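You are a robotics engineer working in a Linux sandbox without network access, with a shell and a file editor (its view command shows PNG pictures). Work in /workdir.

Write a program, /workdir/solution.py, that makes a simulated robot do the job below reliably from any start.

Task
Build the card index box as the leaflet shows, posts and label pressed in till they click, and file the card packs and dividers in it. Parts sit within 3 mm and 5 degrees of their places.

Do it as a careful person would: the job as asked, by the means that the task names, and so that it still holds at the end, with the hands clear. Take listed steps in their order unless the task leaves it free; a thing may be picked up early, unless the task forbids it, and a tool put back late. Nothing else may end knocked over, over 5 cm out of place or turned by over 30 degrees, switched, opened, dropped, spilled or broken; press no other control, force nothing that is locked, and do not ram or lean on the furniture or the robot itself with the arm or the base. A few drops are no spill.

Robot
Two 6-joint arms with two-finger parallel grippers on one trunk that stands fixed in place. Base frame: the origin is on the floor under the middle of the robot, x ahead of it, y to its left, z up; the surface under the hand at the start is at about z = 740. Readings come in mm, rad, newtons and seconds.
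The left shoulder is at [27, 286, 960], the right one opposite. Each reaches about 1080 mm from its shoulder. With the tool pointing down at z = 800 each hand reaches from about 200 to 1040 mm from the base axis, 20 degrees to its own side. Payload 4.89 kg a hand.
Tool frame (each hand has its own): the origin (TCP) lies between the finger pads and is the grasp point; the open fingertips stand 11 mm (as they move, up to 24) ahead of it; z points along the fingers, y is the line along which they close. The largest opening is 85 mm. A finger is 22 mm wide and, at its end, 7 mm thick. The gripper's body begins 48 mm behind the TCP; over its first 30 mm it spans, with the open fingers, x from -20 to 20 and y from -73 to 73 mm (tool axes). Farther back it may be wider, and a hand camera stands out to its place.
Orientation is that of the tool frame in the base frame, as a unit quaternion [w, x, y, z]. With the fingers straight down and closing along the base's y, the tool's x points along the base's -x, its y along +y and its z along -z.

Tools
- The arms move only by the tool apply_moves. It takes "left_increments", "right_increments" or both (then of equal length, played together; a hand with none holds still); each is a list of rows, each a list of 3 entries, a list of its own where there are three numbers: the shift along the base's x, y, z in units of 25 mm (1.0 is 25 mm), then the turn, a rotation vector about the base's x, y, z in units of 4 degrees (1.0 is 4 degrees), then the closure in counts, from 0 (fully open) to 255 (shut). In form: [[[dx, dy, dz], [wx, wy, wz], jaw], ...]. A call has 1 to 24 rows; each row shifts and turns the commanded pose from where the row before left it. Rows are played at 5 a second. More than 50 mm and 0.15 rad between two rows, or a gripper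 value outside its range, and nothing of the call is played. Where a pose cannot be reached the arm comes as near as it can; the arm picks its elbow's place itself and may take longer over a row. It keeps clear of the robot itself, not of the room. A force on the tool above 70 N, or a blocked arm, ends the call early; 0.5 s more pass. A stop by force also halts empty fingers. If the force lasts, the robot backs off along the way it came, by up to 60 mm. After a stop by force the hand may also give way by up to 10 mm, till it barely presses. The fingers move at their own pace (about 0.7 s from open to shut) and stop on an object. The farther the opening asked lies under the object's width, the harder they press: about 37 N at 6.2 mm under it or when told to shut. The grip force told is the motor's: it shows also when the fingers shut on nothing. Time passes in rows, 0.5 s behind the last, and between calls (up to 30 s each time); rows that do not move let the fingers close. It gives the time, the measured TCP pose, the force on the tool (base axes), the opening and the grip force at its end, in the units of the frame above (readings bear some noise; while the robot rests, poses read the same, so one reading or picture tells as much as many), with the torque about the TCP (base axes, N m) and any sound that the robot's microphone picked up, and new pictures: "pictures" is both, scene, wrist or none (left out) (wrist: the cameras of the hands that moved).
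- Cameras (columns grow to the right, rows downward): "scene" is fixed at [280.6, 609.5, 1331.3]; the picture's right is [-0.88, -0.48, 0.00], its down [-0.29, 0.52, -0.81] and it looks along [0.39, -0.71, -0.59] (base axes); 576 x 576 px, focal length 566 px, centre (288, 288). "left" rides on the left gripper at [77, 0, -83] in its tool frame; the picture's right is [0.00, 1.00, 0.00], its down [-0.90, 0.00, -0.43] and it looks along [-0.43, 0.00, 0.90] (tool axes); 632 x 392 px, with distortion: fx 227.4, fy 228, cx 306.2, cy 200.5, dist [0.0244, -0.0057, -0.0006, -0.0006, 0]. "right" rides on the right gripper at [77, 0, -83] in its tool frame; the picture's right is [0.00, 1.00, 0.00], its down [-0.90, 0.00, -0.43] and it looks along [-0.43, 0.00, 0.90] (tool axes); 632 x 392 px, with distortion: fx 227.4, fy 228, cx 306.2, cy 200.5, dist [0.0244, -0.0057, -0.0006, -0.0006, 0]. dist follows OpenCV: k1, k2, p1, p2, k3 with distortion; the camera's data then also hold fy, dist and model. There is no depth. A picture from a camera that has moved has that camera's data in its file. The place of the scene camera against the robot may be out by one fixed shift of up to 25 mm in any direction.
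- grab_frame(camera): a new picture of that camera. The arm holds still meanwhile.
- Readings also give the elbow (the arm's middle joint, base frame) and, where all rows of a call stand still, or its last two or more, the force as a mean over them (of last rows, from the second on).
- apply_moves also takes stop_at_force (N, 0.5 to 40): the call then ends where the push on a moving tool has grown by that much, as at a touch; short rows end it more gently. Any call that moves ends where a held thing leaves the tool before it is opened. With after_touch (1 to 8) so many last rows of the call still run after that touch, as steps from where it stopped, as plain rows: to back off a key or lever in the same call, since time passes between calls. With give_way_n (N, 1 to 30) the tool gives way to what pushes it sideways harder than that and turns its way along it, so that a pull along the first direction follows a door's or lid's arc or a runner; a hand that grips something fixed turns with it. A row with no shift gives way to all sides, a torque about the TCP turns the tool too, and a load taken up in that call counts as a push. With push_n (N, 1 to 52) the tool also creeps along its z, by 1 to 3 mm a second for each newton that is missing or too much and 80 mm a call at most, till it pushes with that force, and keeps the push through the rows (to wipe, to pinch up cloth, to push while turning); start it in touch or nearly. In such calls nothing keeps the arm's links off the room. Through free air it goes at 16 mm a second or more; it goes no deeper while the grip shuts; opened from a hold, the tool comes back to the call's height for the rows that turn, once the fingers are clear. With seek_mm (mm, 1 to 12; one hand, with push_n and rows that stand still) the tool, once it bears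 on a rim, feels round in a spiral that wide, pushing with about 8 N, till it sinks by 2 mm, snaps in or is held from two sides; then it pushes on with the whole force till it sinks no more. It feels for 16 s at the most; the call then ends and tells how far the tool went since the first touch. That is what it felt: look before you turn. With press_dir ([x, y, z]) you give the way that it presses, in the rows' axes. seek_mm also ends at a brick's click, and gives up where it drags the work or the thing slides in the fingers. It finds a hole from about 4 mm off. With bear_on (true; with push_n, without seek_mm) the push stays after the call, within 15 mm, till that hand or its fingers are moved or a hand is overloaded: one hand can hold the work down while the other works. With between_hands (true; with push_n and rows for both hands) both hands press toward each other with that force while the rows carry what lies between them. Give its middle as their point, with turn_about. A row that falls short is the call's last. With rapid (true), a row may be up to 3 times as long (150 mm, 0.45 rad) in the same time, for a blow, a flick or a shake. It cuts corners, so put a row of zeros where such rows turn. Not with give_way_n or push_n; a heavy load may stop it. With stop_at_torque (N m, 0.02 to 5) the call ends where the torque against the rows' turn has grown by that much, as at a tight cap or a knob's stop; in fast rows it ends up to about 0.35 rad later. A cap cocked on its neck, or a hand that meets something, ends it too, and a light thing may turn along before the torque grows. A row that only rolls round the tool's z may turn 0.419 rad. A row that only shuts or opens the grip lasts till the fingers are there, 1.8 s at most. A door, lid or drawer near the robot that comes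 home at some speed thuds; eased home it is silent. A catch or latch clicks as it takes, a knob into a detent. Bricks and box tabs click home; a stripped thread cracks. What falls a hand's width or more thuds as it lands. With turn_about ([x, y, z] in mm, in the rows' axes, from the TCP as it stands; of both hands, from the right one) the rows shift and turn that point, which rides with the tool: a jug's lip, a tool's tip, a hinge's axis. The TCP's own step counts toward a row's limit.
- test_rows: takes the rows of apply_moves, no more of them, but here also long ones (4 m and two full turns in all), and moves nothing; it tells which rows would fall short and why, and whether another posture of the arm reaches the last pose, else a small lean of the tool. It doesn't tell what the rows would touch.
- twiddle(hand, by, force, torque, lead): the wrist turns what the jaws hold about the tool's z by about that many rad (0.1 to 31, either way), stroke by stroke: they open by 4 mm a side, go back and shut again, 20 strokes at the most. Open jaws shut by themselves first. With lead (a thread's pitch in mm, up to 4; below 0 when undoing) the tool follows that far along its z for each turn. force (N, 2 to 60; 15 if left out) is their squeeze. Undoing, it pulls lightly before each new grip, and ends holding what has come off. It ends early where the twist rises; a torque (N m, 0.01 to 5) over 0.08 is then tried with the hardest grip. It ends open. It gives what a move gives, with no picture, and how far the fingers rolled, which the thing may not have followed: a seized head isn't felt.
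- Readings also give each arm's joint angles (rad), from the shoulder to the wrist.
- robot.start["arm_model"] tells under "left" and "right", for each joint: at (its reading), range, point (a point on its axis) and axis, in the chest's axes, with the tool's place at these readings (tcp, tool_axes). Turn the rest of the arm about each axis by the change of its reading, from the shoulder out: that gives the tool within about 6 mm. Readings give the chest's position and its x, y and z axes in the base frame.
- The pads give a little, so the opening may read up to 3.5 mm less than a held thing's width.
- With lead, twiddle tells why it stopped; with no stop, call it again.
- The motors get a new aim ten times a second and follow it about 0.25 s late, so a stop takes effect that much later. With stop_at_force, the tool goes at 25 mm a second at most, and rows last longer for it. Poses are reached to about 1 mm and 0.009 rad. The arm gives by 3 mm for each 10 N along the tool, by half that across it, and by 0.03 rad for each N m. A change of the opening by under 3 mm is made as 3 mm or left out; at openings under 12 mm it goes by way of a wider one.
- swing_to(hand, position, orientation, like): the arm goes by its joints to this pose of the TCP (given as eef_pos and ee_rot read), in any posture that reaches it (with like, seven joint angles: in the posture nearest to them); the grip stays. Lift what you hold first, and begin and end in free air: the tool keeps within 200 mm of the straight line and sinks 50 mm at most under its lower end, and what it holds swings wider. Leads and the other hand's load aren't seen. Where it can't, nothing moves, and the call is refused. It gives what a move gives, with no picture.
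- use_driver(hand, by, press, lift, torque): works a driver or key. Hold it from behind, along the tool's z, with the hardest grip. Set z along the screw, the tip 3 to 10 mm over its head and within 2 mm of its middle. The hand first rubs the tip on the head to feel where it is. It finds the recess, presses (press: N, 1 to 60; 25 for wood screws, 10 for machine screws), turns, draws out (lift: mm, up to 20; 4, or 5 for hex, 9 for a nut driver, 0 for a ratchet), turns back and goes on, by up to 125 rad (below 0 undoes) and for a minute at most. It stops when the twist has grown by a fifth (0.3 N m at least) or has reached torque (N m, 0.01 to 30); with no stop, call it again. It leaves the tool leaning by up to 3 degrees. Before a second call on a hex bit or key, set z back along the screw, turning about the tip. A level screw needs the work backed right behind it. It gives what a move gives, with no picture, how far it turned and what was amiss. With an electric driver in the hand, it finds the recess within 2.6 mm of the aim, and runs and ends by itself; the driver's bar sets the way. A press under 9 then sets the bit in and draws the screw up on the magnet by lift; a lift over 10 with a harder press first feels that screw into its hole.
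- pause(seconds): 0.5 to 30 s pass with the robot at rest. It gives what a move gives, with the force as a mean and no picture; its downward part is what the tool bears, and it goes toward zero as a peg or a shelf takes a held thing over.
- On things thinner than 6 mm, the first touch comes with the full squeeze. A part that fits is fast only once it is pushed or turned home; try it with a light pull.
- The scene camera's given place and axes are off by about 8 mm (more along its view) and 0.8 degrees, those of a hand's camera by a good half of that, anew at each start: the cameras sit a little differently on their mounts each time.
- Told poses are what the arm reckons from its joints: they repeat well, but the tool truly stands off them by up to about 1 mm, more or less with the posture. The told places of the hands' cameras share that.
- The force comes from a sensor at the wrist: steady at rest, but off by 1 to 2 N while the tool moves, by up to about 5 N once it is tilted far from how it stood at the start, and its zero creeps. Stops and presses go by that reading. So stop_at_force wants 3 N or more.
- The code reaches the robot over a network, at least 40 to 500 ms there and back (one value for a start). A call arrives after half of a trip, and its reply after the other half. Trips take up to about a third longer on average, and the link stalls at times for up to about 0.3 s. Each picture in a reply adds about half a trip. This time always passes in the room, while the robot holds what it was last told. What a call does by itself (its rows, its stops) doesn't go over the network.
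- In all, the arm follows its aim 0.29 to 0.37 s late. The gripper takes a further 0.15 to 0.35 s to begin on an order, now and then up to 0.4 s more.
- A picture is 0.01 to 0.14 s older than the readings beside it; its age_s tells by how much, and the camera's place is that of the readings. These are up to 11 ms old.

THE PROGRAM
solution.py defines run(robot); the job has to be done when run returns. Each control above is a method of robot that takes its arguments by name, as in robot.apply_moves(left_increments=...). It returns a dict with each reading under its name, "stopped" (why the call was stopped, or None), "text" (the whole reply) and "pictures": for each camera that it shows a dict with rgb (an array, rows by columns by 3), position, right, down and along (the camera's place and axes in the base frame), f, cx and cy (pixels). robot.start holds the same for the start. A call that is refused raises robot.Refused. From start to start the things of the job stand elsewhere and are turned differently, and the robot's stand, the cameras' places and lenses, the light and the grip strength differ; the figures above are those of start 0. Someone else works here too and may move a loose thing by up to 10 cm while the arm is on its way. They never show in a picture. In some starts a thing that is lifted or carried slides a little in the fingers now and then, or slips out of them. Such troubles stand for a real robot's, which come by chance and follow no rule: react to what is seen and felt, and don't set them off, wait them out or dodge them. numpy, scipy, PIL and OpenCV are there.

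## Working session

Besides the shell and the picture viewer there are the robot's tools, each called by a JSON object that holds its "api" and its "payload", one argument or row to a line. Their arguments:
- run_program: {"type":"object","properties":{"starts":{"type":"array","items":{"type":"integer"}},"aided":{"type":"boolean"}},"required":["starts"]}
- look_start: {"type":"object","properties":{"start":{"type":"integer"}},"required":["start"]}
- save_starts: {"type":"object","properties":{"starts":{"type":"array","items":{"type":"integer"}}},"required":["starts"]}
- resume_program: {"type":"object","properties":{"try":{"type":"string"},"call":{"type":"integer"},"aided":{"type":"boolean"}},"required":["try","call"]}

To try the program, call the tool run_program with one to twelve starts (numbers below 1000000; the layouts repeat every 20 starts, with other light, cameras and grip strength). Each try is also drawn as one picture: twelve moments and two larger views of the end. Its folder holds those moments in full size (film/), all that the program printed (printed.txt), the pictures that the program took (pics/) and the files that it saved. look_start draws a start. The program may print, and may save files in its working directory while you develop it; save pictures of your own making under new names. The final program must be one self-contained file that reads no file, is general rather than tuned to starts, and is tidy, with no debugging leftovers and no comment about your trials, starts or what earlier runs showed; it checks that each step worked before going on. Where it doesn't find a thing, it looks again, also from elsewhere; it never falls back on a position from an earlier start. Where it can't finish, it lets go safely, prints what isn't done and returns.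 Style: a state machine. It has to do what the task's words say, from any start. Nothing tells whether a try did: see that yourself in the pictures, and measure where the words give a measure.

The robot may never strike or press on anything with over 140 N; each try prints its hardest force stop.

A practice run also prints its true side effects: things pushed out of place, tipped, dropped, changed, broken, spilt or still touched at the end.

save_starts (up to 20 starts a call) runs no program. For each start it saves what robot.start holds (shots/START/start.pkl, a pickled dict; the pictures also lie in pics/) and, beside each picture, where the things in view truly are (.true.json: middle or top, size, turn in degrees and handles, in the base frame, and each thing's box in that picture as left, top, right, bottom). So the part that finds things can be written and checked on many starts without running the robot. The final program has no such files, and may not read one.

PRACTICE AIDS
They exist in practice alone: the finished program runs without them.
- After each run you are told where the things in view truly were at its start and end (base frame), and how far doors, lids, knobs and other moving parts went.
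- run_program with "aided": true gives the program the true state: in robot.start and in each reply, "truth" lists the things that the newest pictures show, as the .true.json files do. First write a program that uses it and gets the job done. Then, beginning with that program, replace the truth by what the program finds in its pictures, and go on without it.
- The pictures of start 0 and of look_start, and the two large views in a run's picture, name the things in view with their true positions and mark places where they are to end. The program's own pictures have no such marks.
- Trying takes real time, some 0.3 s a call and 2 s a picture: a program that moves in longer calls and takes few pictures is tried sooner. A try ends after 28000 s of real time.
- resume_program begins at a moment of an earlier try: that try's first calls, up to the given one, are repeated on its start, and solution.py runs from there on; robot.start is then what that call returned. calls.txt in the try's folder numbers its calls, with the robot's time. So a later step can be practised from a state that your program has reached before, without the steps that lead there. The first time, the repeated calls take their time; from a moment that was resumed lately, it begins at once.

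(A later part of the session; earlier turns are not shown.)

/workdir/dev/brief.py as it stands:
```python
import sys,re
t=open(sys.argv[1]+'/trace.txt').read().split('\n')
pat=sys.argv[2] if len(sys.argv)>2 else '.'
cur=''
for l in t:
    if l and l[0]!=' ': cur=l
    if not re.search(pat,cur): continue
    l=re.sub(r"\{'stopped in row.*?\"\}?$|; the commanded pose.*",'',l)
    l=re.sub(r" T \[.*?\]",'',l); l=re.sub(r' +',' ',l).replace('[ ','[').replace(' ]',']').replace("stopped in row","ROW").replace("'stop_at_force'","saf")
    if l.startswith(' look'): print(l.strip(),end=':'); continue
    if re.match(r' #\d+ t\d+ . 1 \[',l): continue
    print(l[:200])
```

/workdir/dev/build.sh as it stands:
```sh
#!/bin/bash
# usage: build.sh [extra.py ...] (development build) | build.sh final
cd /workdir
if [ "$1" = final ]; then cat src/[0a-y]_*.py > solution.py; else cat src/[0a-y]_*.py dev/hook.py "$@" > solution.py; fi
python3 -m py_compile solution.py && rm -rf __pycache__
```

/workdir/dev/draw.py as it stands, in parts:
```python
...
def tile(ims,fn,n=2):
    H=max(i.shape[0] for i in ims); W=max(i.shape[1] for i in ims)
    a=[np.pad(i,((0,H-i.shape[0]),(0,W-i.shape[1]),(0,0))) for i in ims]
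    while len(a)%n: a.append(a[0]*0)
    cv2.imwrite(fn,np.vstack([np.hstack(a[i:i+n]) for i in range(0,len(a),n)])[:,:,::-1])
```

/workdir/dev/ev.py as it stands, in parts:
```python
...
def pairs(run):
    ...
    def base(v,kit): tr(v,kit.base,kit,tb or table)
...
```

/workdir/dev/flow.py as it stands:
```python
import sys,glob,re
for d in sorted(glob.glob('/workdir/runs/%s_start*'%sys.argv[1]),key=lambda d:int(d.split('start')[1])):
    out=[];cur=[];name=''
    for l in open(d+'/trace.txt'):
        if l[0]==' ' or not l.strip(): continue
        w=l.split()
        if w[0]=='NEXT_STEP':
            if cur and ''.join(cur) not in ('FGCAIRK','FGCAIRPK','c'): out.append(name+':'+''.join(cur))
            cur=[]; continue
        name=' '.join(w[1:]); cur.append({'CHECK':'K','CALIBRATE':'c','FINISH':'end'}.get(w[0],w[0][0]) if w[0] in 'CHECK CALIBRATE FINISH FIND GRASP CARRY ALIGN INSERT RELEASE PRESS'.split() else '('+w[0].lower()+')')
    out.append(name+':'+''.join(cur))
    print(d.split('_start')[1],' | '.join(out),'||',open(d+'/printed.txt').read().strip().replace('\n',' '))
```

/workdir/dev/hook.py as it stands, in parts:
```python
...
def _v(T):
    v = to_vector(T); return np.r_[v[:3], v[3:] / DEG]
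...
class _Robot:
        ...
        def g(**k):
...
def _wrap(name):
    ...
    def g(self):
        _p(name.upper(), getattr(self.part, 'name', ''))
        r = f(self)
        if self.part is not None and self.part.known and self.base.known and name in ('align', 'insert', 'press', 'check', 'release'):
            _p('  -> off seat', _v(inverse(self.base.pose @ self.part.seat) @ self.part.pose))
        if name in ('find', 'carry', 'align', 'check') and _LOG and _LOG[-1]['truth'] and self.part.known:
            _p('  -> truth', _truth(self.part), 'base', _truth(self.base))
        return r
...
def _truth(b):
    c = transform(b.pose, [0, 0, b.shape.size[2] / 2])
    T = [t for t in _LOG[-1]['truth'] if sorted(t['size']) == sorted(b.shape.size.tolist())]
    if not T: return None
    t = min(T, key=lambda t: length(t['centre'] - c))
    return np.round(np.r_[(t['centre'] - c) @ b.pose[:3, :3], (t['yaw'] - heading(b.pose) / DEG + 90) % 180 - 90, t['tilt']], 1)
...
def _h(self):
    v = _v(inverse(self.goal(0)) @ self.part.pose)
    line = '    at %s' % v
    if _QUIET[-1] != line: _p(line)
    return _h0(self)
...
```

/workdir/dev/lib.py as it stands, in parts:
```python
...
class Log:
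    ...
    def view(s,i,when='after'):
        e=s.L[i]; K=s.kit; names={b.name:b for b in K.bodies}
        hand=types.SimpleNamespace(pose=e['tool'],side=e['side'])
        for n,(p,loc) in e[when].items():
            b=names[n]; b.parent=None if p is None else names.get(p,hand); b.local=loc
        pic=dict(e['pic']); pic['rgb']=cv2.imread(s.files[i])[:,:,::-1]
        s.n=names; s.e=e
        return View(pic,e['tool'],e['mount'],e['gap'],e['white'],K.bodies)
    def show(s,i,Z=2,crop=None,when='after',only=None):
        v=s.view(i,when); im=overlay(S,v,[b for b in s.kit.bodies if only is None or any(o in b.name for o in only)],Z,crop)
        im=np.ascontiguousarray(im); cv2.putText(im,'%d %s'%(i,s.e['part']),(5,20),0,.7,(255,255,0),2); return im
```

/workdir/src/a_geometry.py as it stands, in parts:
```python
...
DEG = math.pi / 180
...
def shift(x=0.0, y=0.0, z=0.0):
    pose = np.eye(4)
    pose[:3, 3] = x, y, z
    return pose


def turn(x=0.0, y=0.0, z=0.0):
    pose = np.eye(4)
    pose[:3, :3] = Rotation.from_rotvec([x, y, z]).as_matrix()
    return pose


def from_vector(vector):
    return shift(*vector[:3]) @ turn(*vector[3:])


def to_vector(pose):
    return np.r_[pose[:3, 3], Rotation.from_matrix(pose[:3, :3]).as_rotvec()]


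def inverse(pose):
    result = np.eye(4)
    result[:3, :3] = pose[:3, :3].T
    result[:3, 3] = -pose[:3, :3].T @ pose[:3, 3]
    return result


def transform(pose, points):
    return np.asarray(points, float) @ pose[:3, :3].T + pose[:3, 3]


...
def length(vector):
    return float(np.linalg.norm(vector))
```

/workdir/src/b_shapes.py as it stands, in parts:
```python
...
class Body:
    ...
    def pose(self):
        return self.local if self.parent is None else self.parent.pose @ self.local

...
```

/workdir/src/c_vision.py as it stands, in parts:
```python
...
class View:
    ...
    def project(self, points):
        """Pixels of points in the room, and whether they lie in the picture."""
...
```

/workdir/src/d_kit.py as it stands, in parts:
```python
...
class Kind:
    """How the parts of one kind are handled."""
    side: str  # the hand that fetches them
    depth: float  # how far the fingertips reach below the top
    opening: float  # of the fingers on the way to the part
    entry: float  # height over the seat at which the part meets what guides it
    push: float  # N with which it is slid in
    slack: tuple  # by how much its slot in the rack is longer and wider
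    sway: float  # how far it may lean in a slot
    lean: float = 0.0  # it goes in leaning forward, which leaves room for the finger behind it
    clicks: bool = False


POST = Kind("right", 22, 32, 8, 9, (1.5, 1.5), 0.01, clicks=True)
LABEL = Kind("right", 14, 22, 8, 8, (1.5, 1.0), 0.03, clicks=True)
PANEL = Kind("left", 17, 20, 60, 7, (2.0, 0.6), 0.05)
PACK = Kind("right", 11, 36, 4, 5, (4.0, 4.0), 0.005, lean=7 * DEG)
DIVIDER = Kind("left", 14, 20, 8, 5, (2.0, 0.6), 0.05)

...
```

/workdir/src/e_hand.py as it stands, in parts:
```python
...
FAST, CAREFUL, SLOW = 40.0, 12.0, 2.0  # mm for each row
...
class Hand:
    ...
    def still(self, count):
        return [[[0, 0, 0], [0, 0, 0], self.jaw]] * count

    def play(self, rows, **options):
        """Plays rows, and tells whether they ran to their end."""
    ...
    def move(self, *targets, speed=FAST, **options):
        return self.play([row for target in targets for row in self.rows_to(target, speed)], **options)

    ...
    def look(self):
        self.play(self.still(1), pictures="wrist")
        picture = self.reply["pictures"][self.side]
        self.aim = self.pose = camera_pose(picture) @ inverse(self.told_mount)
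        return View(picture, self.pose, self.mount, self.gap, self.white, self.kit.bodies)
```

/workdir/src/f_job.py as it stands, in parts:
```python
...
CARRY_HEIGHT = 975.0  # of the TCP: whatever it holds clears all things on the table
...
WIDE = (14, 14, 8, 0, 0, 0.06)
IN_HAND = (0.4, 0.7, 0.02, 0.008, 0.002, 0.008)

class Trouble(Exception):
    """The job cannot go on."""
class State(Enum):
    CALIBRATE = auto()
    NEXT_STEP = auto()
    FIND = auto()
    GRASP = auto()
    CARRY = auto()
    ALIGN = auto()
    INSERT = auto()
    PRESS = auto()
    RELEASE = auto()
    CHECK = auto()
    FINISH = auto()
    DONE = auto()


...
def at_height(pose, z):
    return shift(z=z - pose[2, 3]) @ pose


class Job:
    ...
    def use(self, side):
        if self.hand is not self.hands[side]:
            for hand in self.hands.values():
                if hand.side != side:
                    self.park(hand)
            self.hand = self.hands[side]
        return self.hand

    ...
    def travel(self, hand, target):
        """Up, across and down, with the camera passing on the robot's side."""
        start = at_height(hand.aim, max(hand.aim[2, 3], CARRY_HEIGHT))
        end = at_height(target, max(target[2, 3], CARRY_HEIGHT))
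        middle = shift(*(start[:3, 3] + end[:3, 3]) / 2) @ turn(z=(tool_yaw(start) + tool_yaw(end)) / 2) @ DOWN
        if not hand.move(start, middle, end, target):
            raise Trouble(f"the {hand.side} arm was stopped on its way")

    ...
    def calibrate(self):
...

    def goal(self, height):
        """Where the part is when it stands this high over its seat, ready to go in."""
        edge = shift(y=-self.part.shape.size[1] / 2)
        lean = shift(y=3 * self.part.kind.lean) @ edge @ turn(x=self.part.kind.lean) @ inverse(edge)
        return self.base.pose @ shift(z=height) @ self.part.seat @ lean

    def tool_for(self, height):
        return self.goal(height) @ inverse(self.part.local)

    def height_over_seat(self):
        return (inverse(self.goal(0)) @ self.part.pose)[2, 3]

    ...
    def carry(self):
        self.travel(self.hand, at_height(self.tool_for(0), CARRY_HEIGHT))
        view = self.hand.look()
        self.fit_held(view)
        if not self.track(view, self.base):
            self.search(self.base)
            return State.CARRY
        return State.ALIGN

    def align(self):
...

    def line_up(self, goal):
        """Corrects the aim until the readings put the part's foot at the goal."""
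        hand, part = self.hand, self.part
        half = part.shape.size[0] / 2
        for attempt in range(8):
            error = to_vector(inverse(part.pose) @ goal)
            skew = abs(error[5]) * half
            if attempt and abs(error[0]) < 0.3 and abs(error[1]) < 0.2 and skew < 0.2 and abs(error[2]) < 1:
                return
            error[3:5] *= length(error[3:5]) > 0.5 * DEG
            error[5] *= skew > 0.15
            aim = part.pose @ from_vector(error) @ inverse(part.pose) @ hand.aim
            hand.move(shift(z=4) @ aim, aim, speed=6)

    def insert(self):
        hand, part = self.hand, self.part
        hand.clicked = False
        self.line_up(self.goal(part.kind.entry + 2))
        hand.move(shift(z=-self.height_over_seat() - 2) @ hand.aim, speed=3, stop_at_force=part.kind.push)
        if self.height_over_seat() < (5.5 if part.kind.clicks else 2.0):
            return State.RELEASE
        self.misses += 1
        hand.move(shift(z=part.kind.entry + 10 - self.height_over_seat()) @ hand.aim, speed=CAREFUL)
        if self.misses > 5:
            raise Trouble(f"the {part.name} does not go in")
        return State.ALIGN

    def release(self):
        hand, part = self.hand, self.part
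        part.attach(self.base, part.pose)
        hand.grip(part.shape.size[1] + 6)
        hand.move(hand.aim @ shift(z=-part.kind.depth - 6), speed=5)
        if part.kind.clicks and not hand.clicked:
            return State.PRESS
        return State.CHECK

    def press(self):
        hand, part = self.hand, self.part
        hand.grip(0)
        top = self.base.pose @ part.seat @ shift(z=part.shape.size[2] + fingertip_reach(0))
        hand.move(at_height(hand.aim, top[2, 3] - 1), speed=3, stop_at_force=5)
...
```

```bash
cd /workdir; grep -E '^(post|label)' runs/013_start5/printed.txt | cut -c1-200; python3 dev/brief.py runs/013_start5 'label' | head -40; grep -i -E 'felt|sank|seek|spiral' runs/013_start5/texts.txt | cut -c1-260 | head -30
```

```text
post 1 (1, 0) touch [ 0.11 -0.01  6.79 -0.07] after [ 1.27  0.31  1.1  -0.07] t 2 F [ 0.73 -0.03  5.82] base [ 0.88 -0.06 -0.4 ]
post 1 (0, -1) touch [-0.05 -0.65  6.56  0.35] after [ 0.39 -0.55  0.46  0.82] t 18 F [ 0.49 -0.44  8.16] base [ 3.16 -1.65 -0.47]
post 1 (-1.5, 1.5) touch [-1.56  1.45  7.7  -0.51] after [-0.85 -1.09  0.9  -0.51] t 5 F [-0.33  0.22  7.24] base [ 0.45 -0.85  0.16]
post 1 (2.5, -1) touch [ 2.19 -1.5   7.47 -0.2 ] after [-0.4   0.81  0.47  0.38] t 6 F [-0.44 -0.03  7.96] base [ 0.54  0.09 -0.33]
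post 1 (0.5, 0.5) touch [0.31 0.42 7.09 0.1 ] after [-1.13  0.34  0.4  -0.01] t 4 F [ 0.09 -0.77  7.18] base [ 0.13  0.2  -0.33]
label holder (1, 0) touch [0.86 0.2  5.3  0.26] after [ 0.87 -0.11  0.1   0.26] t 2 F [-0.6  -0.05  4.96] base [0. 0. 0.]
label holder (0, -1) touch [-0.31 -0.93  5.01  0.24] after [ 0.2  -0.06 -0.59 -0.45] t 18 F [-0.38  0.47  4.46] base [0. 0. 0.]
label holder (-1.5, 1.5) touch [-1.85  1.25  5.21 -0.01] after [-1.91  1.43 -0.2   0.11] t 18 F [-0.11  0.44  4.6 ] base [0. 0. 0.]
label holder (2.5, -1) touch [ 2.21 -1.32  5.41 -0.01] after [ 2.19 -1.28 -0.39 -0.46] t 18 F [-0.25  0.46  4.52] base [0. 0. 0.]
FIND label holder
 #94 t221 r 20 [488. -214.4 831.4] e [0.29 0.4 -3.6] F [1.4 0.1 1.6] gap 22.0 0.0 
look 23: fit card rack 8 sup 0.73 [0.49 0.36 0.03 0. -0. 0.02]
 fit label holder 1 sup 0.80 [-0.07 -0.74 0. -0.96 0. 0.1]
 -> truth [-0.5 -0.6 -0. 0.1 0.] base [3.4 0. 0. -0.3 0.]
GRASP label holder
 #96 t224 r 2 [537.1 -215.1 835.3] e [-0.22 0.38 0.23] F [0.9 0.6 0.5] gap 22.0 0.0 
 #97 t227 r 9 {saf: 8} [537.5 -214.6 790.6] e [0.18 0.88 0.53] F [0.6 0.4 1.7] gap 22.0 0.0 
 #98 t229 r 4 [537.4 -214.6 790.5] e [0.08 0.88 0.43] F [0.3 0.3 1.2] gap 4.9 36.7 
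 #99 t230 r 4 [537.6 -214.6 809.9] e [0.28 0.88 -0.17] F [0.2 0.3 -0.3] gap 4.9 37.3 
CARRY label holder
 #100 t235 r 18 [641.7 85.8 975.2] e [-0.33 1.06 0.2] F [-0.2 0.3 1.4] gap 4.9 37.1 
look 24: fit label holder 1 sup 0.81 [-0.34 0.52 0. 0.15 0.01 -0.06]
 fit base 2 sup 0.95 [2.6 0.25 0.01 -0. 0. -0.27]
 -> truth [-0.1 0.2 0.5 0.5 0.] base [0.8 -0.2 -0. 0. 0.]
ALIGN label holder
 #102 t244 r 17 {saf: 6} [640. 84.1 810.7] e [0.51 -0.19 0.22] F [0.5 1.5 0.2] gap 4.9 37.0 
look 25: fit label holder 1 sup 0.78 [-0.1 0.48 0. -0.03 0. 0.21]
 fit base 2 sup 0.98 [0.08 0.03 -0.08 -0.01 0. 0.05]
 -> off seat [-0.23 0.05 17.86 -0.25 0.08 0.22]
 -> truth [0. -0.4 0.2 -0.3 0.] base [0.7 -0.2 0.1 -0. 0.]
 #104 t246 r 2 [638.9 83.7 802.] e [0.33 -0.24 -0.4] F [1.2 0.8 0.7] gap 4.9 36.9 
 #105 t247 r 2 [638.9 83.8 802.3] e [0.61 -0.31 -0.51] F [0.7 0.6 1.2] gap 4.9 37.4 
 #106 t249 r 2 {saf: 4} [638.8 83.7 797.7] e [0.51 -0.41 -0.11] F [0.3 0.8 0.7] gap 4.9 36.8 
 #107 t251 r 2 {'push_n': 8, 'seek_mm': 4} [638.8 84.1 792.5] e [0.51 -0.01 -5.31] F [0.7 0.5 1.3] gap 4.9 37.4 ROW 2 (right hand): it sank and bears again, or i {'the right tool went since the first 
 at [0.87 -0.11 0.1 -0.26 -0.09 0.26]
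 #108 t253 r 6 [638.8 84.5 809.8] e [0. 0.4 -0.6] F [0.4 1.4 -3.3] gap 5.3 37.0 
ALIGN label holder
 #109 t254 r 1 {saf: 6} [640. 84.2 810.2] e [0.44 -0.17 -0.2] F [-0.3 0.9 -3.] gap 5.3 37.3 
look 26: fit label holder 1 sup 0.64 [-0.08 -0.08 0. -0.76 0. 0.31]
 fit base 2 sup 0.36 [-0.08 3.88 -0.03 -0. -0. 0.24]
 -> off seat [-0.1 -0.54 17.67 -0.9 0.01 0.34]
 -> truth [-0.1 0. 0.4 -0.4 2.] base [-0.5 -1. 15.1 -0. 2.]
 #111 t256 r 2 [639.2 86.1 802.4] e [-0.14 0.74 0.01] F [0.1 0.4 -2.9] gap 5.3 37.1 
 #112 t257 r 2 [639.7 85.5 802.5] e [0.08 0.64 0.12] F [0.6 1.2 -3.5] gap 5.3 37.0 
 #113 t259 r 2 {saf: 4} [639.8 85.6 797.4] e [0.18 0.74 0.02] F [0.5 0.9 -3.5] gap 5.3 37.4 
 #114 t276 r 2 {'push_n': 8, 'seek_mm': 4} [639.4 84.8 791.8] e [-0.22 -0.06 -5.58] F [-0.2 -2.4 4.7] gap 5.3 37.4 {'the right tool went since the first touch': [0.3, 0.0, -0.3]}
 at [0.2 -0.06 -0.59 0.5 -0.14 -0.45]
 #115 t278 r 7 [638.9 85.8 807.8] e [-0.5 1. -2.59] F [0.2 0.8 -3.9] gap 5.3 37.2 
ALIGN label holder
stopped in row 2 (right hand): it sank and bears again, or is held from two sides; the commanded pose is now the measured one
stopped in row 2 (right hand): it sank and bears again, or is held from two sides; the commanded pose is now the measured one
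stopped in row 2 (right hand): it sank and bears again, or is held from two sides; the commanded pose is now the measured one
stopped in row 2 (right hand): it sank and bears again, or is held from two sides; the commanded pose is now the measured one
stopped in row 2 (right hand): it sank and bears again, or is held from two sides; the commanded pose is now the measured one
stopped in row 2 (left hand): it sank and bears again, or is held from two sides; the commanded pose is now the measured one
stopped in row 2 (left hand): it sank and bears again, or is held from two sides; the commanded pose is now the measured one
stopped in row 2 (left hand): it sank and bears again, or is held from two sides; the commanded pose is now the measured one
stopped in row 2 (left hand): it sank and bears again, or is held from two sides; the commanded pose is now the measured one
stopped in row 2 (left hand): it sank and bears again, or is held from two sides; the commanded pose is now the measured one
stopped in row 2 (left hand): it sank and bears again, or is held from two sides; the commanded pose is now the measured one
stopped in row 2 (left hand): it sank and bears again, or is held from two sides; the commanded pose is now the measured one
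```

```bash
cd /workdir/dev; python3 - <<'E'
from ev import *
ims=[];ims2=[]
for s,n in ((5,'green divider'),(4,'green divider'),(1,'green divider'),(3,'blue divider'),(3,'red divider')):
    run='/workdir/runs/012_start%d'%s; g=Log(run); d=pairs(run)[n]
    i=d['ALIGN']
    v=g.view(i); p=g.n[n]; c=v.project(transform(v.tool,[0,0,24]))[0].astype(int)
    crop=[c[0]-25,20,c[0]+25,270]
    ims.append(g.show(i,4,crop,only=['divider','base'])); ims.append(g.show(i,4,crop,only=['zz']))
    print(s,n,to_vector(p.local@shift(*inverse(p.local)[:3,3]))[:3], (p.local@[0,0,0,1])[:3], v.camera[:3,3]@np.zeros(3), g.e['mount'][:3,3])
tile(ims,'/workdir/pics/a.png',10)
E
```

```text
5 green divider [0. 0. 0.] [-41.71   0.94 107.21] 0.0 [ 81.93   1.18 -92.51]
4 green divider [0. 0. 0.] [ 42.12   0.15 107.81] 0.0 [ 75.67  -0.69 -87.4 ]
1 green divider [0. 0. 0.] [-41.51   0.01 108.15] 0.0 [ 78.81   4.11 -88.14]
3 blue divider [-0.  0.  0.] [ -0.6    1.17 107.81] 0.0 [ 80.35  -2.71 -81.79]
3 red divider [ 0. -0. -0.] [ 42.02   0.88 106.94] 0.0 [ 80.35  -2.71 -81.79]
```

View /workdir/pics/a.png

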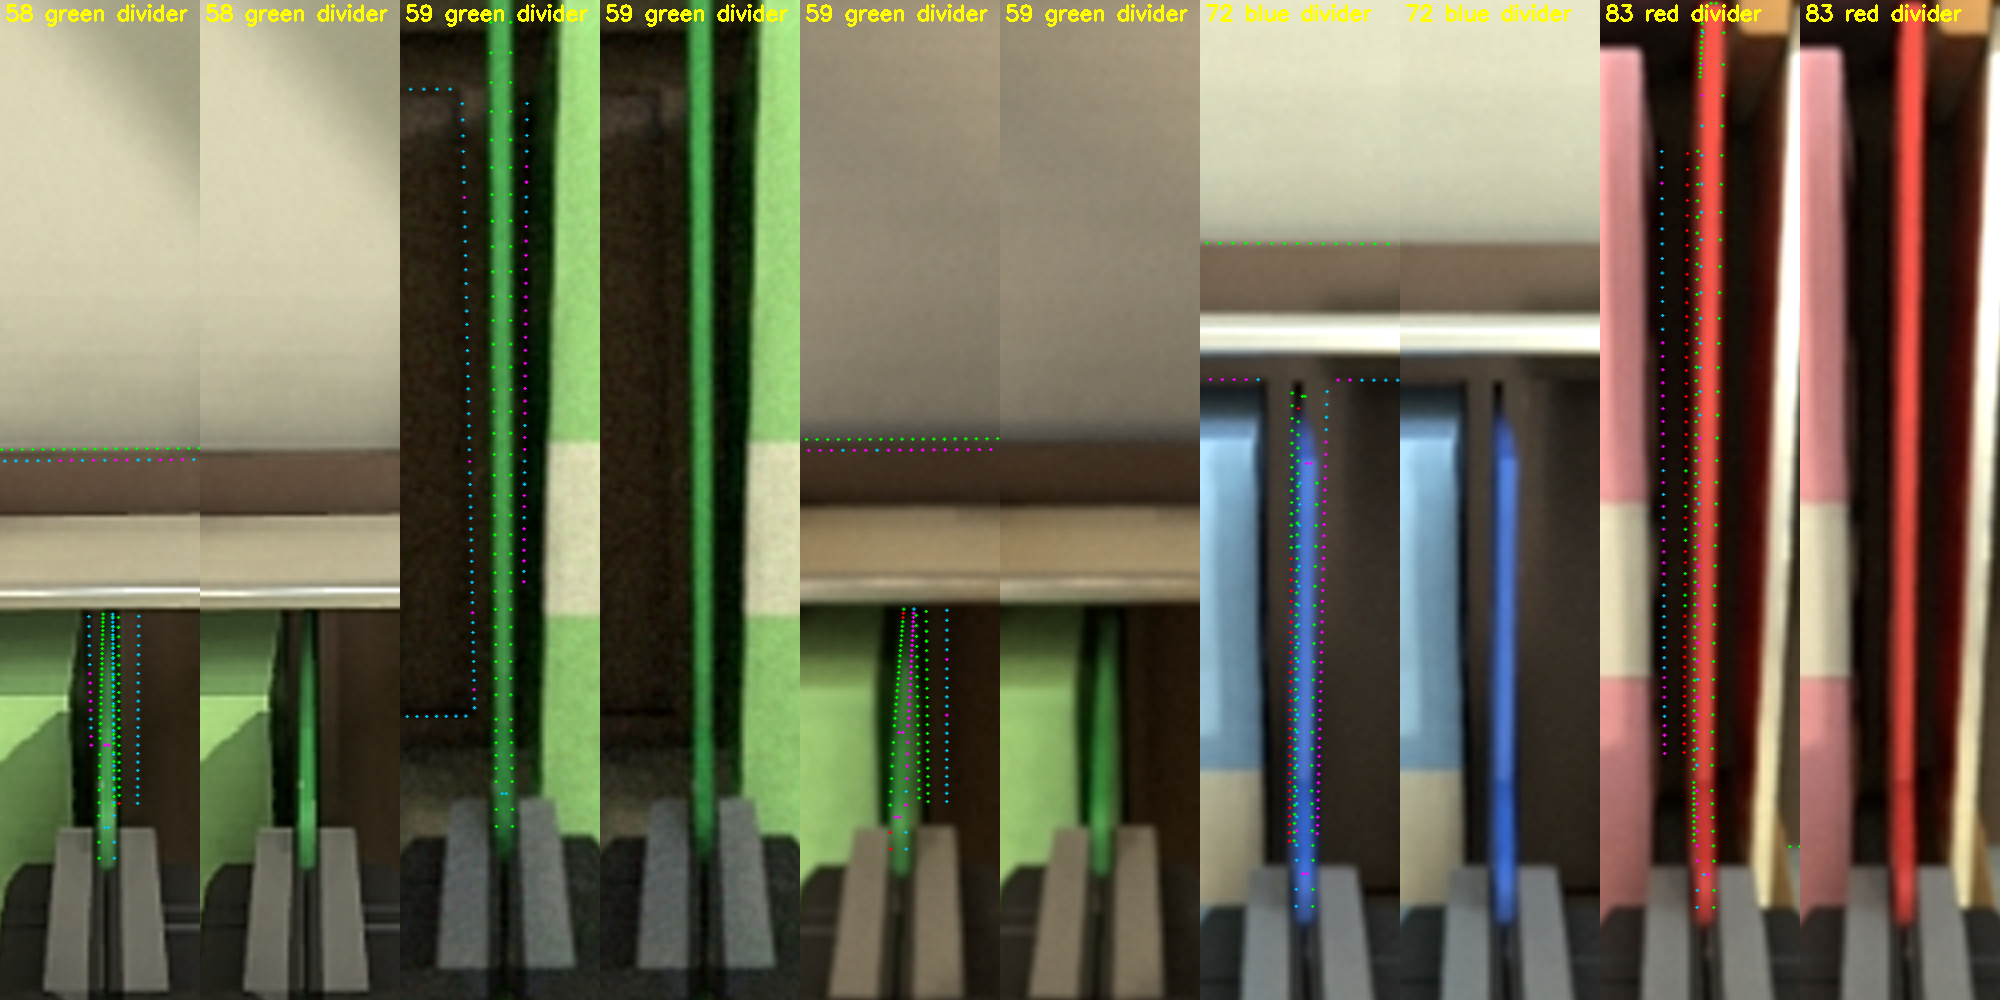

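```bash
cd /workdir; python3 - <<'E'
f='src/d_kit.py'; s=open(f).read()
s=s.replace("""    clicks: bool = False
""","""    pitch: float = 0.0  # it goes in with one corner first
    clicks: bool = False
""")
s=s.replace('DIVIDER = Kind("left", 14, 20, 8, 5, (2.0, 0.6), 0.05)','DIVIDER = Kind("left", 14, 20, 8, 4, (2.0, 0.6), 0.05, pitch=5 * DEG)')
s=s.replace('POST = Kind("right", 22, 32, 8, 9,','POST = Kind("right", 22, 32, 8, 6,').replace('LABEL = Kind("right", 14, 22, 8, 8,','LABEL = Kind("right", 14, 22, 8, 6,')
open(f,'w').write(s)
f='src/f_job.py'; s=open(f).read()
a=s.index("    def goal(self, height):"); b=s.index("    def tool_for(")
s=s[:a]+'''    def leading_point(self):
        """The point of the part's foot that goes in first, as a frame in the part's."""
        part = self.part
        x, y = part.shape.size[:2] / 2
        return shift(math.copysign(x, part.grip_x) * bool(part.kind.pitch), -y * bool(part.kind.lean))

    def goal(self, height):
        """Where the part is on its way in, this far from the seat."""
        kind, lead = self.part.kind, self.leading_point()
        end = np.sign(lead[0, 3])
        slant = shift(-end * CORNER_INSET, 3 * kind.lean) @ turn(x=kind.lean, y=end * kind.pitch)
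        rim = shift(z=kind.entry)
        return self.base.pose @ self.part.seat @ lead @ rim @ slant @ shift(z=height) @ inverse(rim) @ inverse(lead)

'''+s[b:]
s=s.replace("        return (inverse(self.goal(0)) @ self.part.pose)[2, 3]","        return (inverse(self.base.pose @ self.part.seat) @ self.part.pose @ self.leading_point())[2, 3]")
s=s.replace("self.travel(self.hand, at_height(self.tool_for(0), CARRY_HEIGHT))","self.travel(self.hand, self.tool_for(CARRY_HEIGHT - self.tool_for(0)[2, 3]))")
a=s.index("    def line_up("); b=s.index("    def release(")
s=s[:a]+'''    def line_up(self, goal):
        """Corrects the aim until the readings put the part's foot at the goal."""
        hand, part, lead = self.hand, self.part, self.leading_point()
        half = part.shape.size[0] / 2
        for attempt in range(6):
            error = to_vector(inverse(part.pose @ lead) @ goal @ lead)
            skew = abs(error[5]) * half
            if attempt and abs(error[0]) < 0.4 and abs(error[1]) < 0.25 and skew < 0.3 and abs(error[2]) < 1:
                return
            error[3:5] *= length(error[3:5]) > 0.5 * DEG
            error[5] *= skew > 0.2
            aim = part.pose @ lead @ from_vector(error) @ inverse(part.pose @ lead) @ hand.aim
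            hand.move(shift(z=4) @ aim, aim, speed=6)

    def advance(self, height, **options):
        """Moves the part along its own length, till it is this high over the seat."""
        step = self.part.pose[:3, 2] * (height - self.height_over_seat())
        return self.hand.move(shift(*step) @ self.hand.aim, **options)

    def entered(self):
        return self.height_over_seat() < self.part.kind.entry - 2.5

    def retry(self):
        self.misses += 1
        self.advance(self.part.kind.entry + 10, speed=CAREFUL)
        if self.misses > 5:
            raise Trouble(f"the {self.part.name} does not go in")
        return State.ALIGN

    def insert(self):
        kind = self.part.kind
        self.hand.clicked = False
        self.line_up(self.goal(kind.entry + 2))
        self.advance(kind.entry - 5.5, speed=2, stop_at_force=kind.push)
        return State.SEAT if self.entered() else State.FEEL

    def feel(self):
        hand, part = self.hand, self.part
        if part.kind.clicks:
            hand.play(hand.still(2), push_n=8, seek_mm=4)
            hand.aim = hand.pose
        else:
            for step in (1, 1, -1, -1, -1, -1, -1, 1, 1, 1, 1, 1, 1):
                hand.move(shift(*part.pose[:3, 1] * step * SWEEP_STEP) @ hand.aim, speed=0.3, push_n=4)
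                hand.aim = hand.pose
                if self.entered():
                    break
        return State.SEAT if self.entered() else self.retry()

    def seat(self):
        hand, part = self.hand, self.part
        if part.kind.pitch:
            lead = self.leading_point()
            end = np.sign(lead[0, 3])
            self.advance(2.5, speed=2)
            along = (self.base.pose @ part.seat)[:3, 0] * end
            hand.move(shift(*along * (CORNER_INSET + 2.5)) @ hand.aim, speed=0.7, stop_at_force=3)
            self.height_over_seat()
            corner = part.pose @ lead @ shift(z=part.kind.entry - self.height_over_seat())
            level = corner @ turn(y=-end * part.kind.pitch / 3) @ inverse(corner)
            hand.move(level @ hand.aim, level @ level @ hand.aim, level @ level @ level @ hand.aim)
        self.advance(-2, speed=3, stop_at_force=part.kind.push)
        if self.height_over_seat() < (5.5 if part.kind.clicks else 2.0):
            return State.RELEASE
        return self.retry()

'''+s[b:]
s=s.replace("    INSERT = auto()\n","    INSERT = auto()\n    FEEL = auto()\n    SEAT = auto()\n")
s=s.replace("IN_HAND = (","CORNER_INSET = 4.0\nSWEEP_STEP = 0.8\nIN_HAND = (")
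open(f,'w').write(s)
f='dev/hook.py'; s=open(f).read()
s=s.replace("    v = _v(inverse(self.goal(0)) @ self.part.pose)\n","    L = self.leading_point(); v = _v(inverse(self.base.pose @ self.part.seat @ L) @ self.part.pose @ L)\n")
s=s.replace("('align', 'insert', 'press', 'check', 'release')","('align', 'press', 'check', 'release')")
open(f,'w').write(s)
f='dev/flow.py'; s=open(f).read()
s=s.replace("('FGCAIRK','FGCAIRPK','c')","('FGCAISRK','FGCAISRPK','c')").replace("'FINISH':'end'}","'FINISH':'end','FEEL':'f'}").replace("RELEASE PRESS'","RELEASE PRESS FEEL SEAT'")
open(f,'w').write(s)
E
cat > dev/x3.py <<'E'

def _fetch(job, name):
    job.part = [p for p in job.kit.parts if p.name == name][0]; job.use(job.part.kind.side); job.misses = 0
    st = State.FIND
    while st is not State.INSERT: st = getattr(job, st.name.lower())()
def _off(job):
    L = job.leading_point(); return _v(inverse(job.base.pose @ job.part.seat @ L) @ job.part.pose @ L)
def _DEV(job):
    job.calibrate()
    for name, offs in (('green divider', [(0, 0, 0), (0, 1, 0), (0, -1.5, 0), (2, 0.5, .5), (-2, 1.5, -.5)]), ('blue divider', [(0, 0, 0), (0, 1, 0), (0, -1.5, 0), (2, 0.5, .5), (-2, 1.5, -.5)]), ('red divider', [(0, 0, 0), (2, 1, 0)])):
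        _fetch(job, name); hand, part = job.hand, job.part
        for i, (dx, dy, dyaw) in enumerate(offs):
            b0 = job.base.pose; job.misses = 0
            job.base.local = b0 @ shift(dx, dy) @ turn(z=dyaw * DEG)
            st = State.INSERT; seq = []; n0 = _N[0]
            while st not in (State.RELEASE, State.ALIGN):
                nm = st.name; st = getattr(job, st.name.lower())(); seq.append('%s %s' % (nm[:2], np.round(_off(job)[:3] + [dx, dy, 0], 1)))
            F = hand.force; T = hand.reply['left_ft_torque']
            hand.look(); tr = _truth(part)
            if i < len(offs) - 1:
                hand.move(shift(z=16) @ hand.aim, speed=3); job.align()
            print(name[:3], (dx, dy, dyaw), *seq, st.name[:3], _N[0] - n0, 'F', F, 'base', _v(inverse(b0) @ job.base.pose)[[0, 1, 5]], 'tr', tr)
        job.release()
E
dev/build.sh dev/x3.py
```

```text
(no output)
```

{"api": "run_program", "payload": {
  "starts": [5],
  "aided": true
}}

```text
start 5: the program crashed; ended at 434 s after 259 calls; force stops 0; side effects: index divider red is still touched; picture: runs/014_start5/film.png
truly, at the start (base frame, mm): index box base middle [663.0, 11.0, 748.0], turned -165.0 degrees; long box panel middle [533.0, 259.0, 775.0], turned -89.0 degrees; short box panel middle [575.0, 260.0, 775.0], turned -89.0 degrees; long box panel middle [618.0, 261.0, 775.0], turned -89.0 degrees; short box panel middle [659.0, 261.0, 775.0], turned -89.0 degrees; red divider middle [698.0, 262.0, 795.0], turned -89.0 degrees; blue divider middle [740.0, 263.0, 795.0], turned -89.0 degrees; green divider middle [782.0, 264.0, 795.0], turned -89.0 degrees; pink card pack middle [769.0, -215.0, 784.0], turned -90.0 degrees; blue card pack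 middle [713.0, -215.0, 784.0], turned -90.0 degrees; green card pack middle [657.0, -215.0, 784.0], turned -90.0 degrees; grooved corner post middle [595.0, -149.0, 780.0], turned -90.0 degrees; grooved corner post middle [595.0, -193.0, 780.0], turned -90.0 degrees; grooved corner post middle [595.0, -237.0, 780.0], turned -90.0 degrees; grooved corner post middle [595.0, -281.0, 780.0], turned -90.0 degrees; brass label holder middle [537.0, -215.0, 763.0], turned -90.0 degrees
truly, at the end (base frame, mm): index box base middle [658.0, 8.0, 748.0], turned -166.0 degrees; long box panel middle [533.0, 259.0, 775.0], turned -89.0 degrees; short box panel middle [575.0, 260.0, 775.0], turned -89.0 degrees; long box panel middle [618.0, 261.0, 775.0], turned -89.0 degrees; short box panel middle [659.0, 261.0, 775.0], turned -89.0 degrees; red divider middle [660.0, -98.0, 980.0], turned -180.0 degrees; blue divider middle [647.0, 62.0, 757.0], turned -166.0 degrees; green divider middle [681.0, -77.0, 757.0], turned -166.0 degrees; pink card pack middle [769.0, -215.0, 784.0], turned -90.0 degrees; blue card pack middle [713.0, -215.0, 784.0], turned -90.0 degrees; green card pack middle [657.0, -215.0, 784.0], turned -90.0 degrees; grooved corner post middle [595.0, -149.0, 780.0], turned -90.0 degrees; grooved corner post middle [595.0, -193.0, 780.0], turned -90.0 degrees; grooved corner post middle [595.0, -237.0, 780.0], turned -90.0 degrees; grooved corner post middle [595.0, -281.0, 780.0], turned -90.0 degrees; brass label holder middle [537.0, -215.0, 763.0], turned -90.0 degrees
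gre (0, 0, 0) IN [-3.6  0.3  2.2] SE [ 2.1  0.9 -0.1] REL 10 F [-0.4  0.5  0.5] base [ 1.62  0.54 -0.26] tr [ 0.3  0.4 -0.3  0.4  0. ]
gre (0, 1, 0) IN [-4.7  1.   7.7] FE [-3.5  4.1 16.6] ALI 21 F [-0.1  0.  -0.7] base [ 0.04 -0.02 -0.01] tr [-0.1  0.7  0.1 -0.6  5. ]
gre (0, -1.5, 0) IN [-4.3 -1.3  7.8] FE [-4.8 -0.9  1. ] SE [ 1.3 -0.1 -0.2] REL 18 F [-0.3  0.1  0.5] base [ 1.34  0.12 -0.36] tr [-0.1  0.3 -0.5 -0.4  0. ]
gre (2, 0.5, 0.5) IN [-1.8  0.7  7.5] FE [-0.7  2.6 16.4] ALI 22 F [-0.4  0.2 -1.3] base [-0.05  0.06 -0.04] tr [ 0.1  0.1 -0.  -0.3  5. ]
gre (-2, 1.5, -0.5) IN [-6.1  2.1  7.7] FE [-5.1  4.5 16.7] ALI 18 F [ 0.3  0.1 -0.5] base [-2.   1.5 -0.5] tr [-0.1  0.6 -0.6 -0.3  5. ]
blu (0, 0, 0) IN [-4.   0.7  2.1] SE [ 1.8  0.7 -0.1] REL 10 F [0.6 1.1 3.4] base [1.58 0.29 0.13] tr [-0.5  0.3 -0.5 -0.3  1. ]
blu (0, 1, 0) IN [-3.5  0.9  7.8] FE [-3.3  3.8 15.2] ALI 23 F [ 0.1  0.3 -1. ] base [ 0.04 -0.02  0.03] tr [-0.3  0.7  0.1 -0.1  5. ]
blu (0, -1.5, 0) IN [-4.3 -1.1  2.4] SE [ 1.3 -0.5  0.1] REL 15 F [0.  0.5 0.7] base [1.22 0.04 0.09] tr [-0.6 -0.1 -0.6 -0.   0. ]
blu (2, 0.5, 0.5) IN [-2.   0.4  7.6] FE [-1.3  3.1 15.1] ALI 21 F [-0.1  0.1 -0.8] base [-0.16  0.15  0.  ] tr [-0.3  0.1 -0.6  0.5  4. ]
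blu (-2, 1.5, -0.5) IN [-5.8  2.2  7.2] FE [-5.1  4.6 15.4] ALI 22 F [ 0.  -0.1 -1.1] base [-2.   1.5 -0.5] tr [-0.2 -0.  -0.5  0.3  4. ]
cpu 15 s, 259 calls, 48 looks
Traceback (most recent call last):
  File "solution.py", line 1130, in run
    _DEV(job) if '_DEV' in globals() else job.run()
    ~~~~^^^^^
  File "solution.py", line 1153, in _DEV
    _fetch(job, name); hand, part = job.hand, job.part
    ~~~~~~^^^^^^^^^^^
  File "solution.py", line 1147, in _fetch
    while st is not State.INSERT: st = getattr(job, st.name.lower())()
                                       ~~~~~~~~~~~~~~~~~~~~~~~~~~~~~^^
  File "solution.py", line 1112, in g
    r = f(self)
  File "solution.py", line 942, in carry
    self.search(self.base)
    ~~~~~~~~~~~^^^^^^^^^^^
  File "solution.py", line 786, in search
    raise Trouble(f"the {holder.name} was not found")
<run_path>.Trouble: the base was not found
```

```bash
cd /workdir; python3 dev/brief.py runs/014_start5 'FEEL' | head -32 | cut -c1-140
```

```text
FEEL green divider
 #61 t133 l 3 {'push_n': 4} [623.8 -34.2 864.9] e [0.2 -0.13 0.11] F [-1.2 0.5 3.9] gap 1.9 33.4 
 at [-4.64 0.74 7.81 -0.51 4.7 0.23]
 #62 t134 l 3 {'push_n': 4} [624. -34.9 864.8] e [-0. 0.07 -0.09] F [-1.5 1.2 4.1] gap 1.9 33.6 
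 at [-4.69 1.25 7.71 -0.63 4.71 0.23]
 #63 t136 l 3 {'push_n': 4} [623.8 -34.1 864.9] e [0. 0.03 0.09] F [-0.5 0.1 3.9] gap 1.9 33.6 
 at [-4.86 0.88 7.79 -0.38 4.8 0.23]
 #64 t137 l 3 {'push_n': 4} [623.5 -33.5 864.9] e [-0.1 -0.17 -0.01] F [0. -0.1 3.9] gap 1.9 33.1 
 at [-4.9 0.47 7.77 -0.26 4.9 0.23]
 #65 t138 l 3 {'push_n': 4} [623.1 -32.8 864.9] e [-0.2 -0.07 -0.] F [0. -0.6 3.5] gap 1.9 33.6 
 at [-4.65 -0.03 7.77 -0.03 4.87 -0.34]
 #66 t140 l 3 {'push_n': 4} [623. -32.3 864.9] e [0.09 -0.28 -0.] F [0.1 -0.8 4.8] gap 1.9 33.3 
 at [-4.65 -0.33 7.77 0.09 4.85 -0.34]
 #67 t141 l 3 {'push_n': 4} [622.9 -31.7 864.9] e [0.09 -0.18 0.] F [-0.1 -1. 4.6] gap 1.9 33.3 
 at [-4.7 -0.93 7.77 0.09 4.85 -0.34]
 #68 t143 l 3 {'push_n': 4} [623. -32. 864.9] e [-0.09 0.48 -0.] F [-0.1 -0.8 3.3] gap 1.9 33.3 
 at [-4.75 -0.83 7.77 -0.03 4.87 -0.34]
 #69 t144 l 3 {'push_n': 4} [623.3 -32.4 864.9] e [0.11 0.38 0.] F [-0.2 -0.3 3.3] gap 1.9 33.1 
 at [-4.94 -0.37 7.77 -0.03 4.87 -0.34]
 #70 t146 l 3 {'push_n': 4} [623.5 -32.9 864.9] e [0.01 0.28 0.] F [-0.7 0. 5.8] gap 1.9 33.4 
 at [-5.04 -0.05 7.77 -0.14 4.88 -0.34]
 #71 t147 l 3 {'push_n': 4} [623.9 -34.1 864.9] e [0.21 -0.42 0.] F [-1.2 0.6 4.2] gap 1.9 33.3 
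 at [-4.72 0.94 7.81 -0.29 4.67 -0.34]
 #72 t148 l 3 {'push_n': 4} [624.1 -34.5 864.8] e [0.01 0.38 -0.1] F [-1.4 1. 4.1] gap 1.9 33.4 
 at [-4.85 1.16 7.71 -0.4 4.69 -0.34]
 #73 t150 l 3 {'push_n': 4} [624.3 -35.3 864.8] e [0.01 -0.02 0.01] F [-1.4 1.2 3.9] gap 1.9 33.4 
 at [-4.87 1.77 7.71 -0.51 4.7 -0.34]
look 22: #76 t154 l 6 [622.8 -36. 889.7] e [0.1 -0.12 -0.27] F [0.1 -0.4 -1.5] gap 1.9 33.6 
FEEL green divider
 #86 t167 l 3 {'push_n': 4} [622.1 -31.4 864.9] e [0.2 -0.13 -0.1] F [-0.9 0.8 4.6] gap 1.9 33.5 
 at [-4.57 0.69 7.74 -0.21 5.13 0.06]
 #87 t168 l 3 {'push_n': 4} [622.3 -32.3 863.3] e [0. -0.13 -1.6] F [-0.1 -0.1 -0.1] gap 1.9 33.9 Exception ignored on flushing sys.stdout:
BrokenPipeError: [Errno 32] Broken pipe
```

```bash
cd /workdir; python3 - <<'E'
f='src/f_job.py'; s=open(f).read()
a=s.index("    def insert(self):"); b=s.index("    def seat(self):")
s=s[:a]+'''    def poke(self, x=0.0, y=0.0):
        kind = self.part.kind
        self.line_up(self.goal(kind.entry + 2) @ shift(x, y))
        self.advance(kind.entry - 5.5, speed=2, stop_at_force=kind.push)
        return self.entered()

    def insert(self):
        self.hand.clicked = False
        return State.SEAT if self.poke() else State.FEEL

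    def feel(self):
        hand, part = self.hand, self.part
        if part.kind.clicks:
            hand.play(hand.still(2), push_n=8, seek_mm=4)
            hand.aim = hand.pose
        else:
            any(self.poke(x, y) for x, y in (ACROSS if part.kind.pitch else AROUND))
        return State.SEAT if self.entered() else self.retry()

'''+s[b:]
s=s.replace("SWEEP_STEP = 0.8\n","ACROSS = [(0, y) for y in (-1, 1, -2, 2, -3, 3)]\nAROUND = [(0, 0), (1, 0), (-1, 0), (0, 0.8), (0, -0.8), (2, 0), (-2, 0)]\n")
s=s.replace("(CORNER_INSET + 2.5)","(CORNER_INSET + 2)")
open(f,'w').write(s)
f='dev/hook.py'; s=open(f).read()
s=s.replace("        _DEV(job) if '_DEV' in globals() else job.run()\n","        _DEV(job) if '_DEV' in globals() else job.run()\n")
open(f,'w').write(s)
E
dev/build.sh
```

```text
(no output)
```

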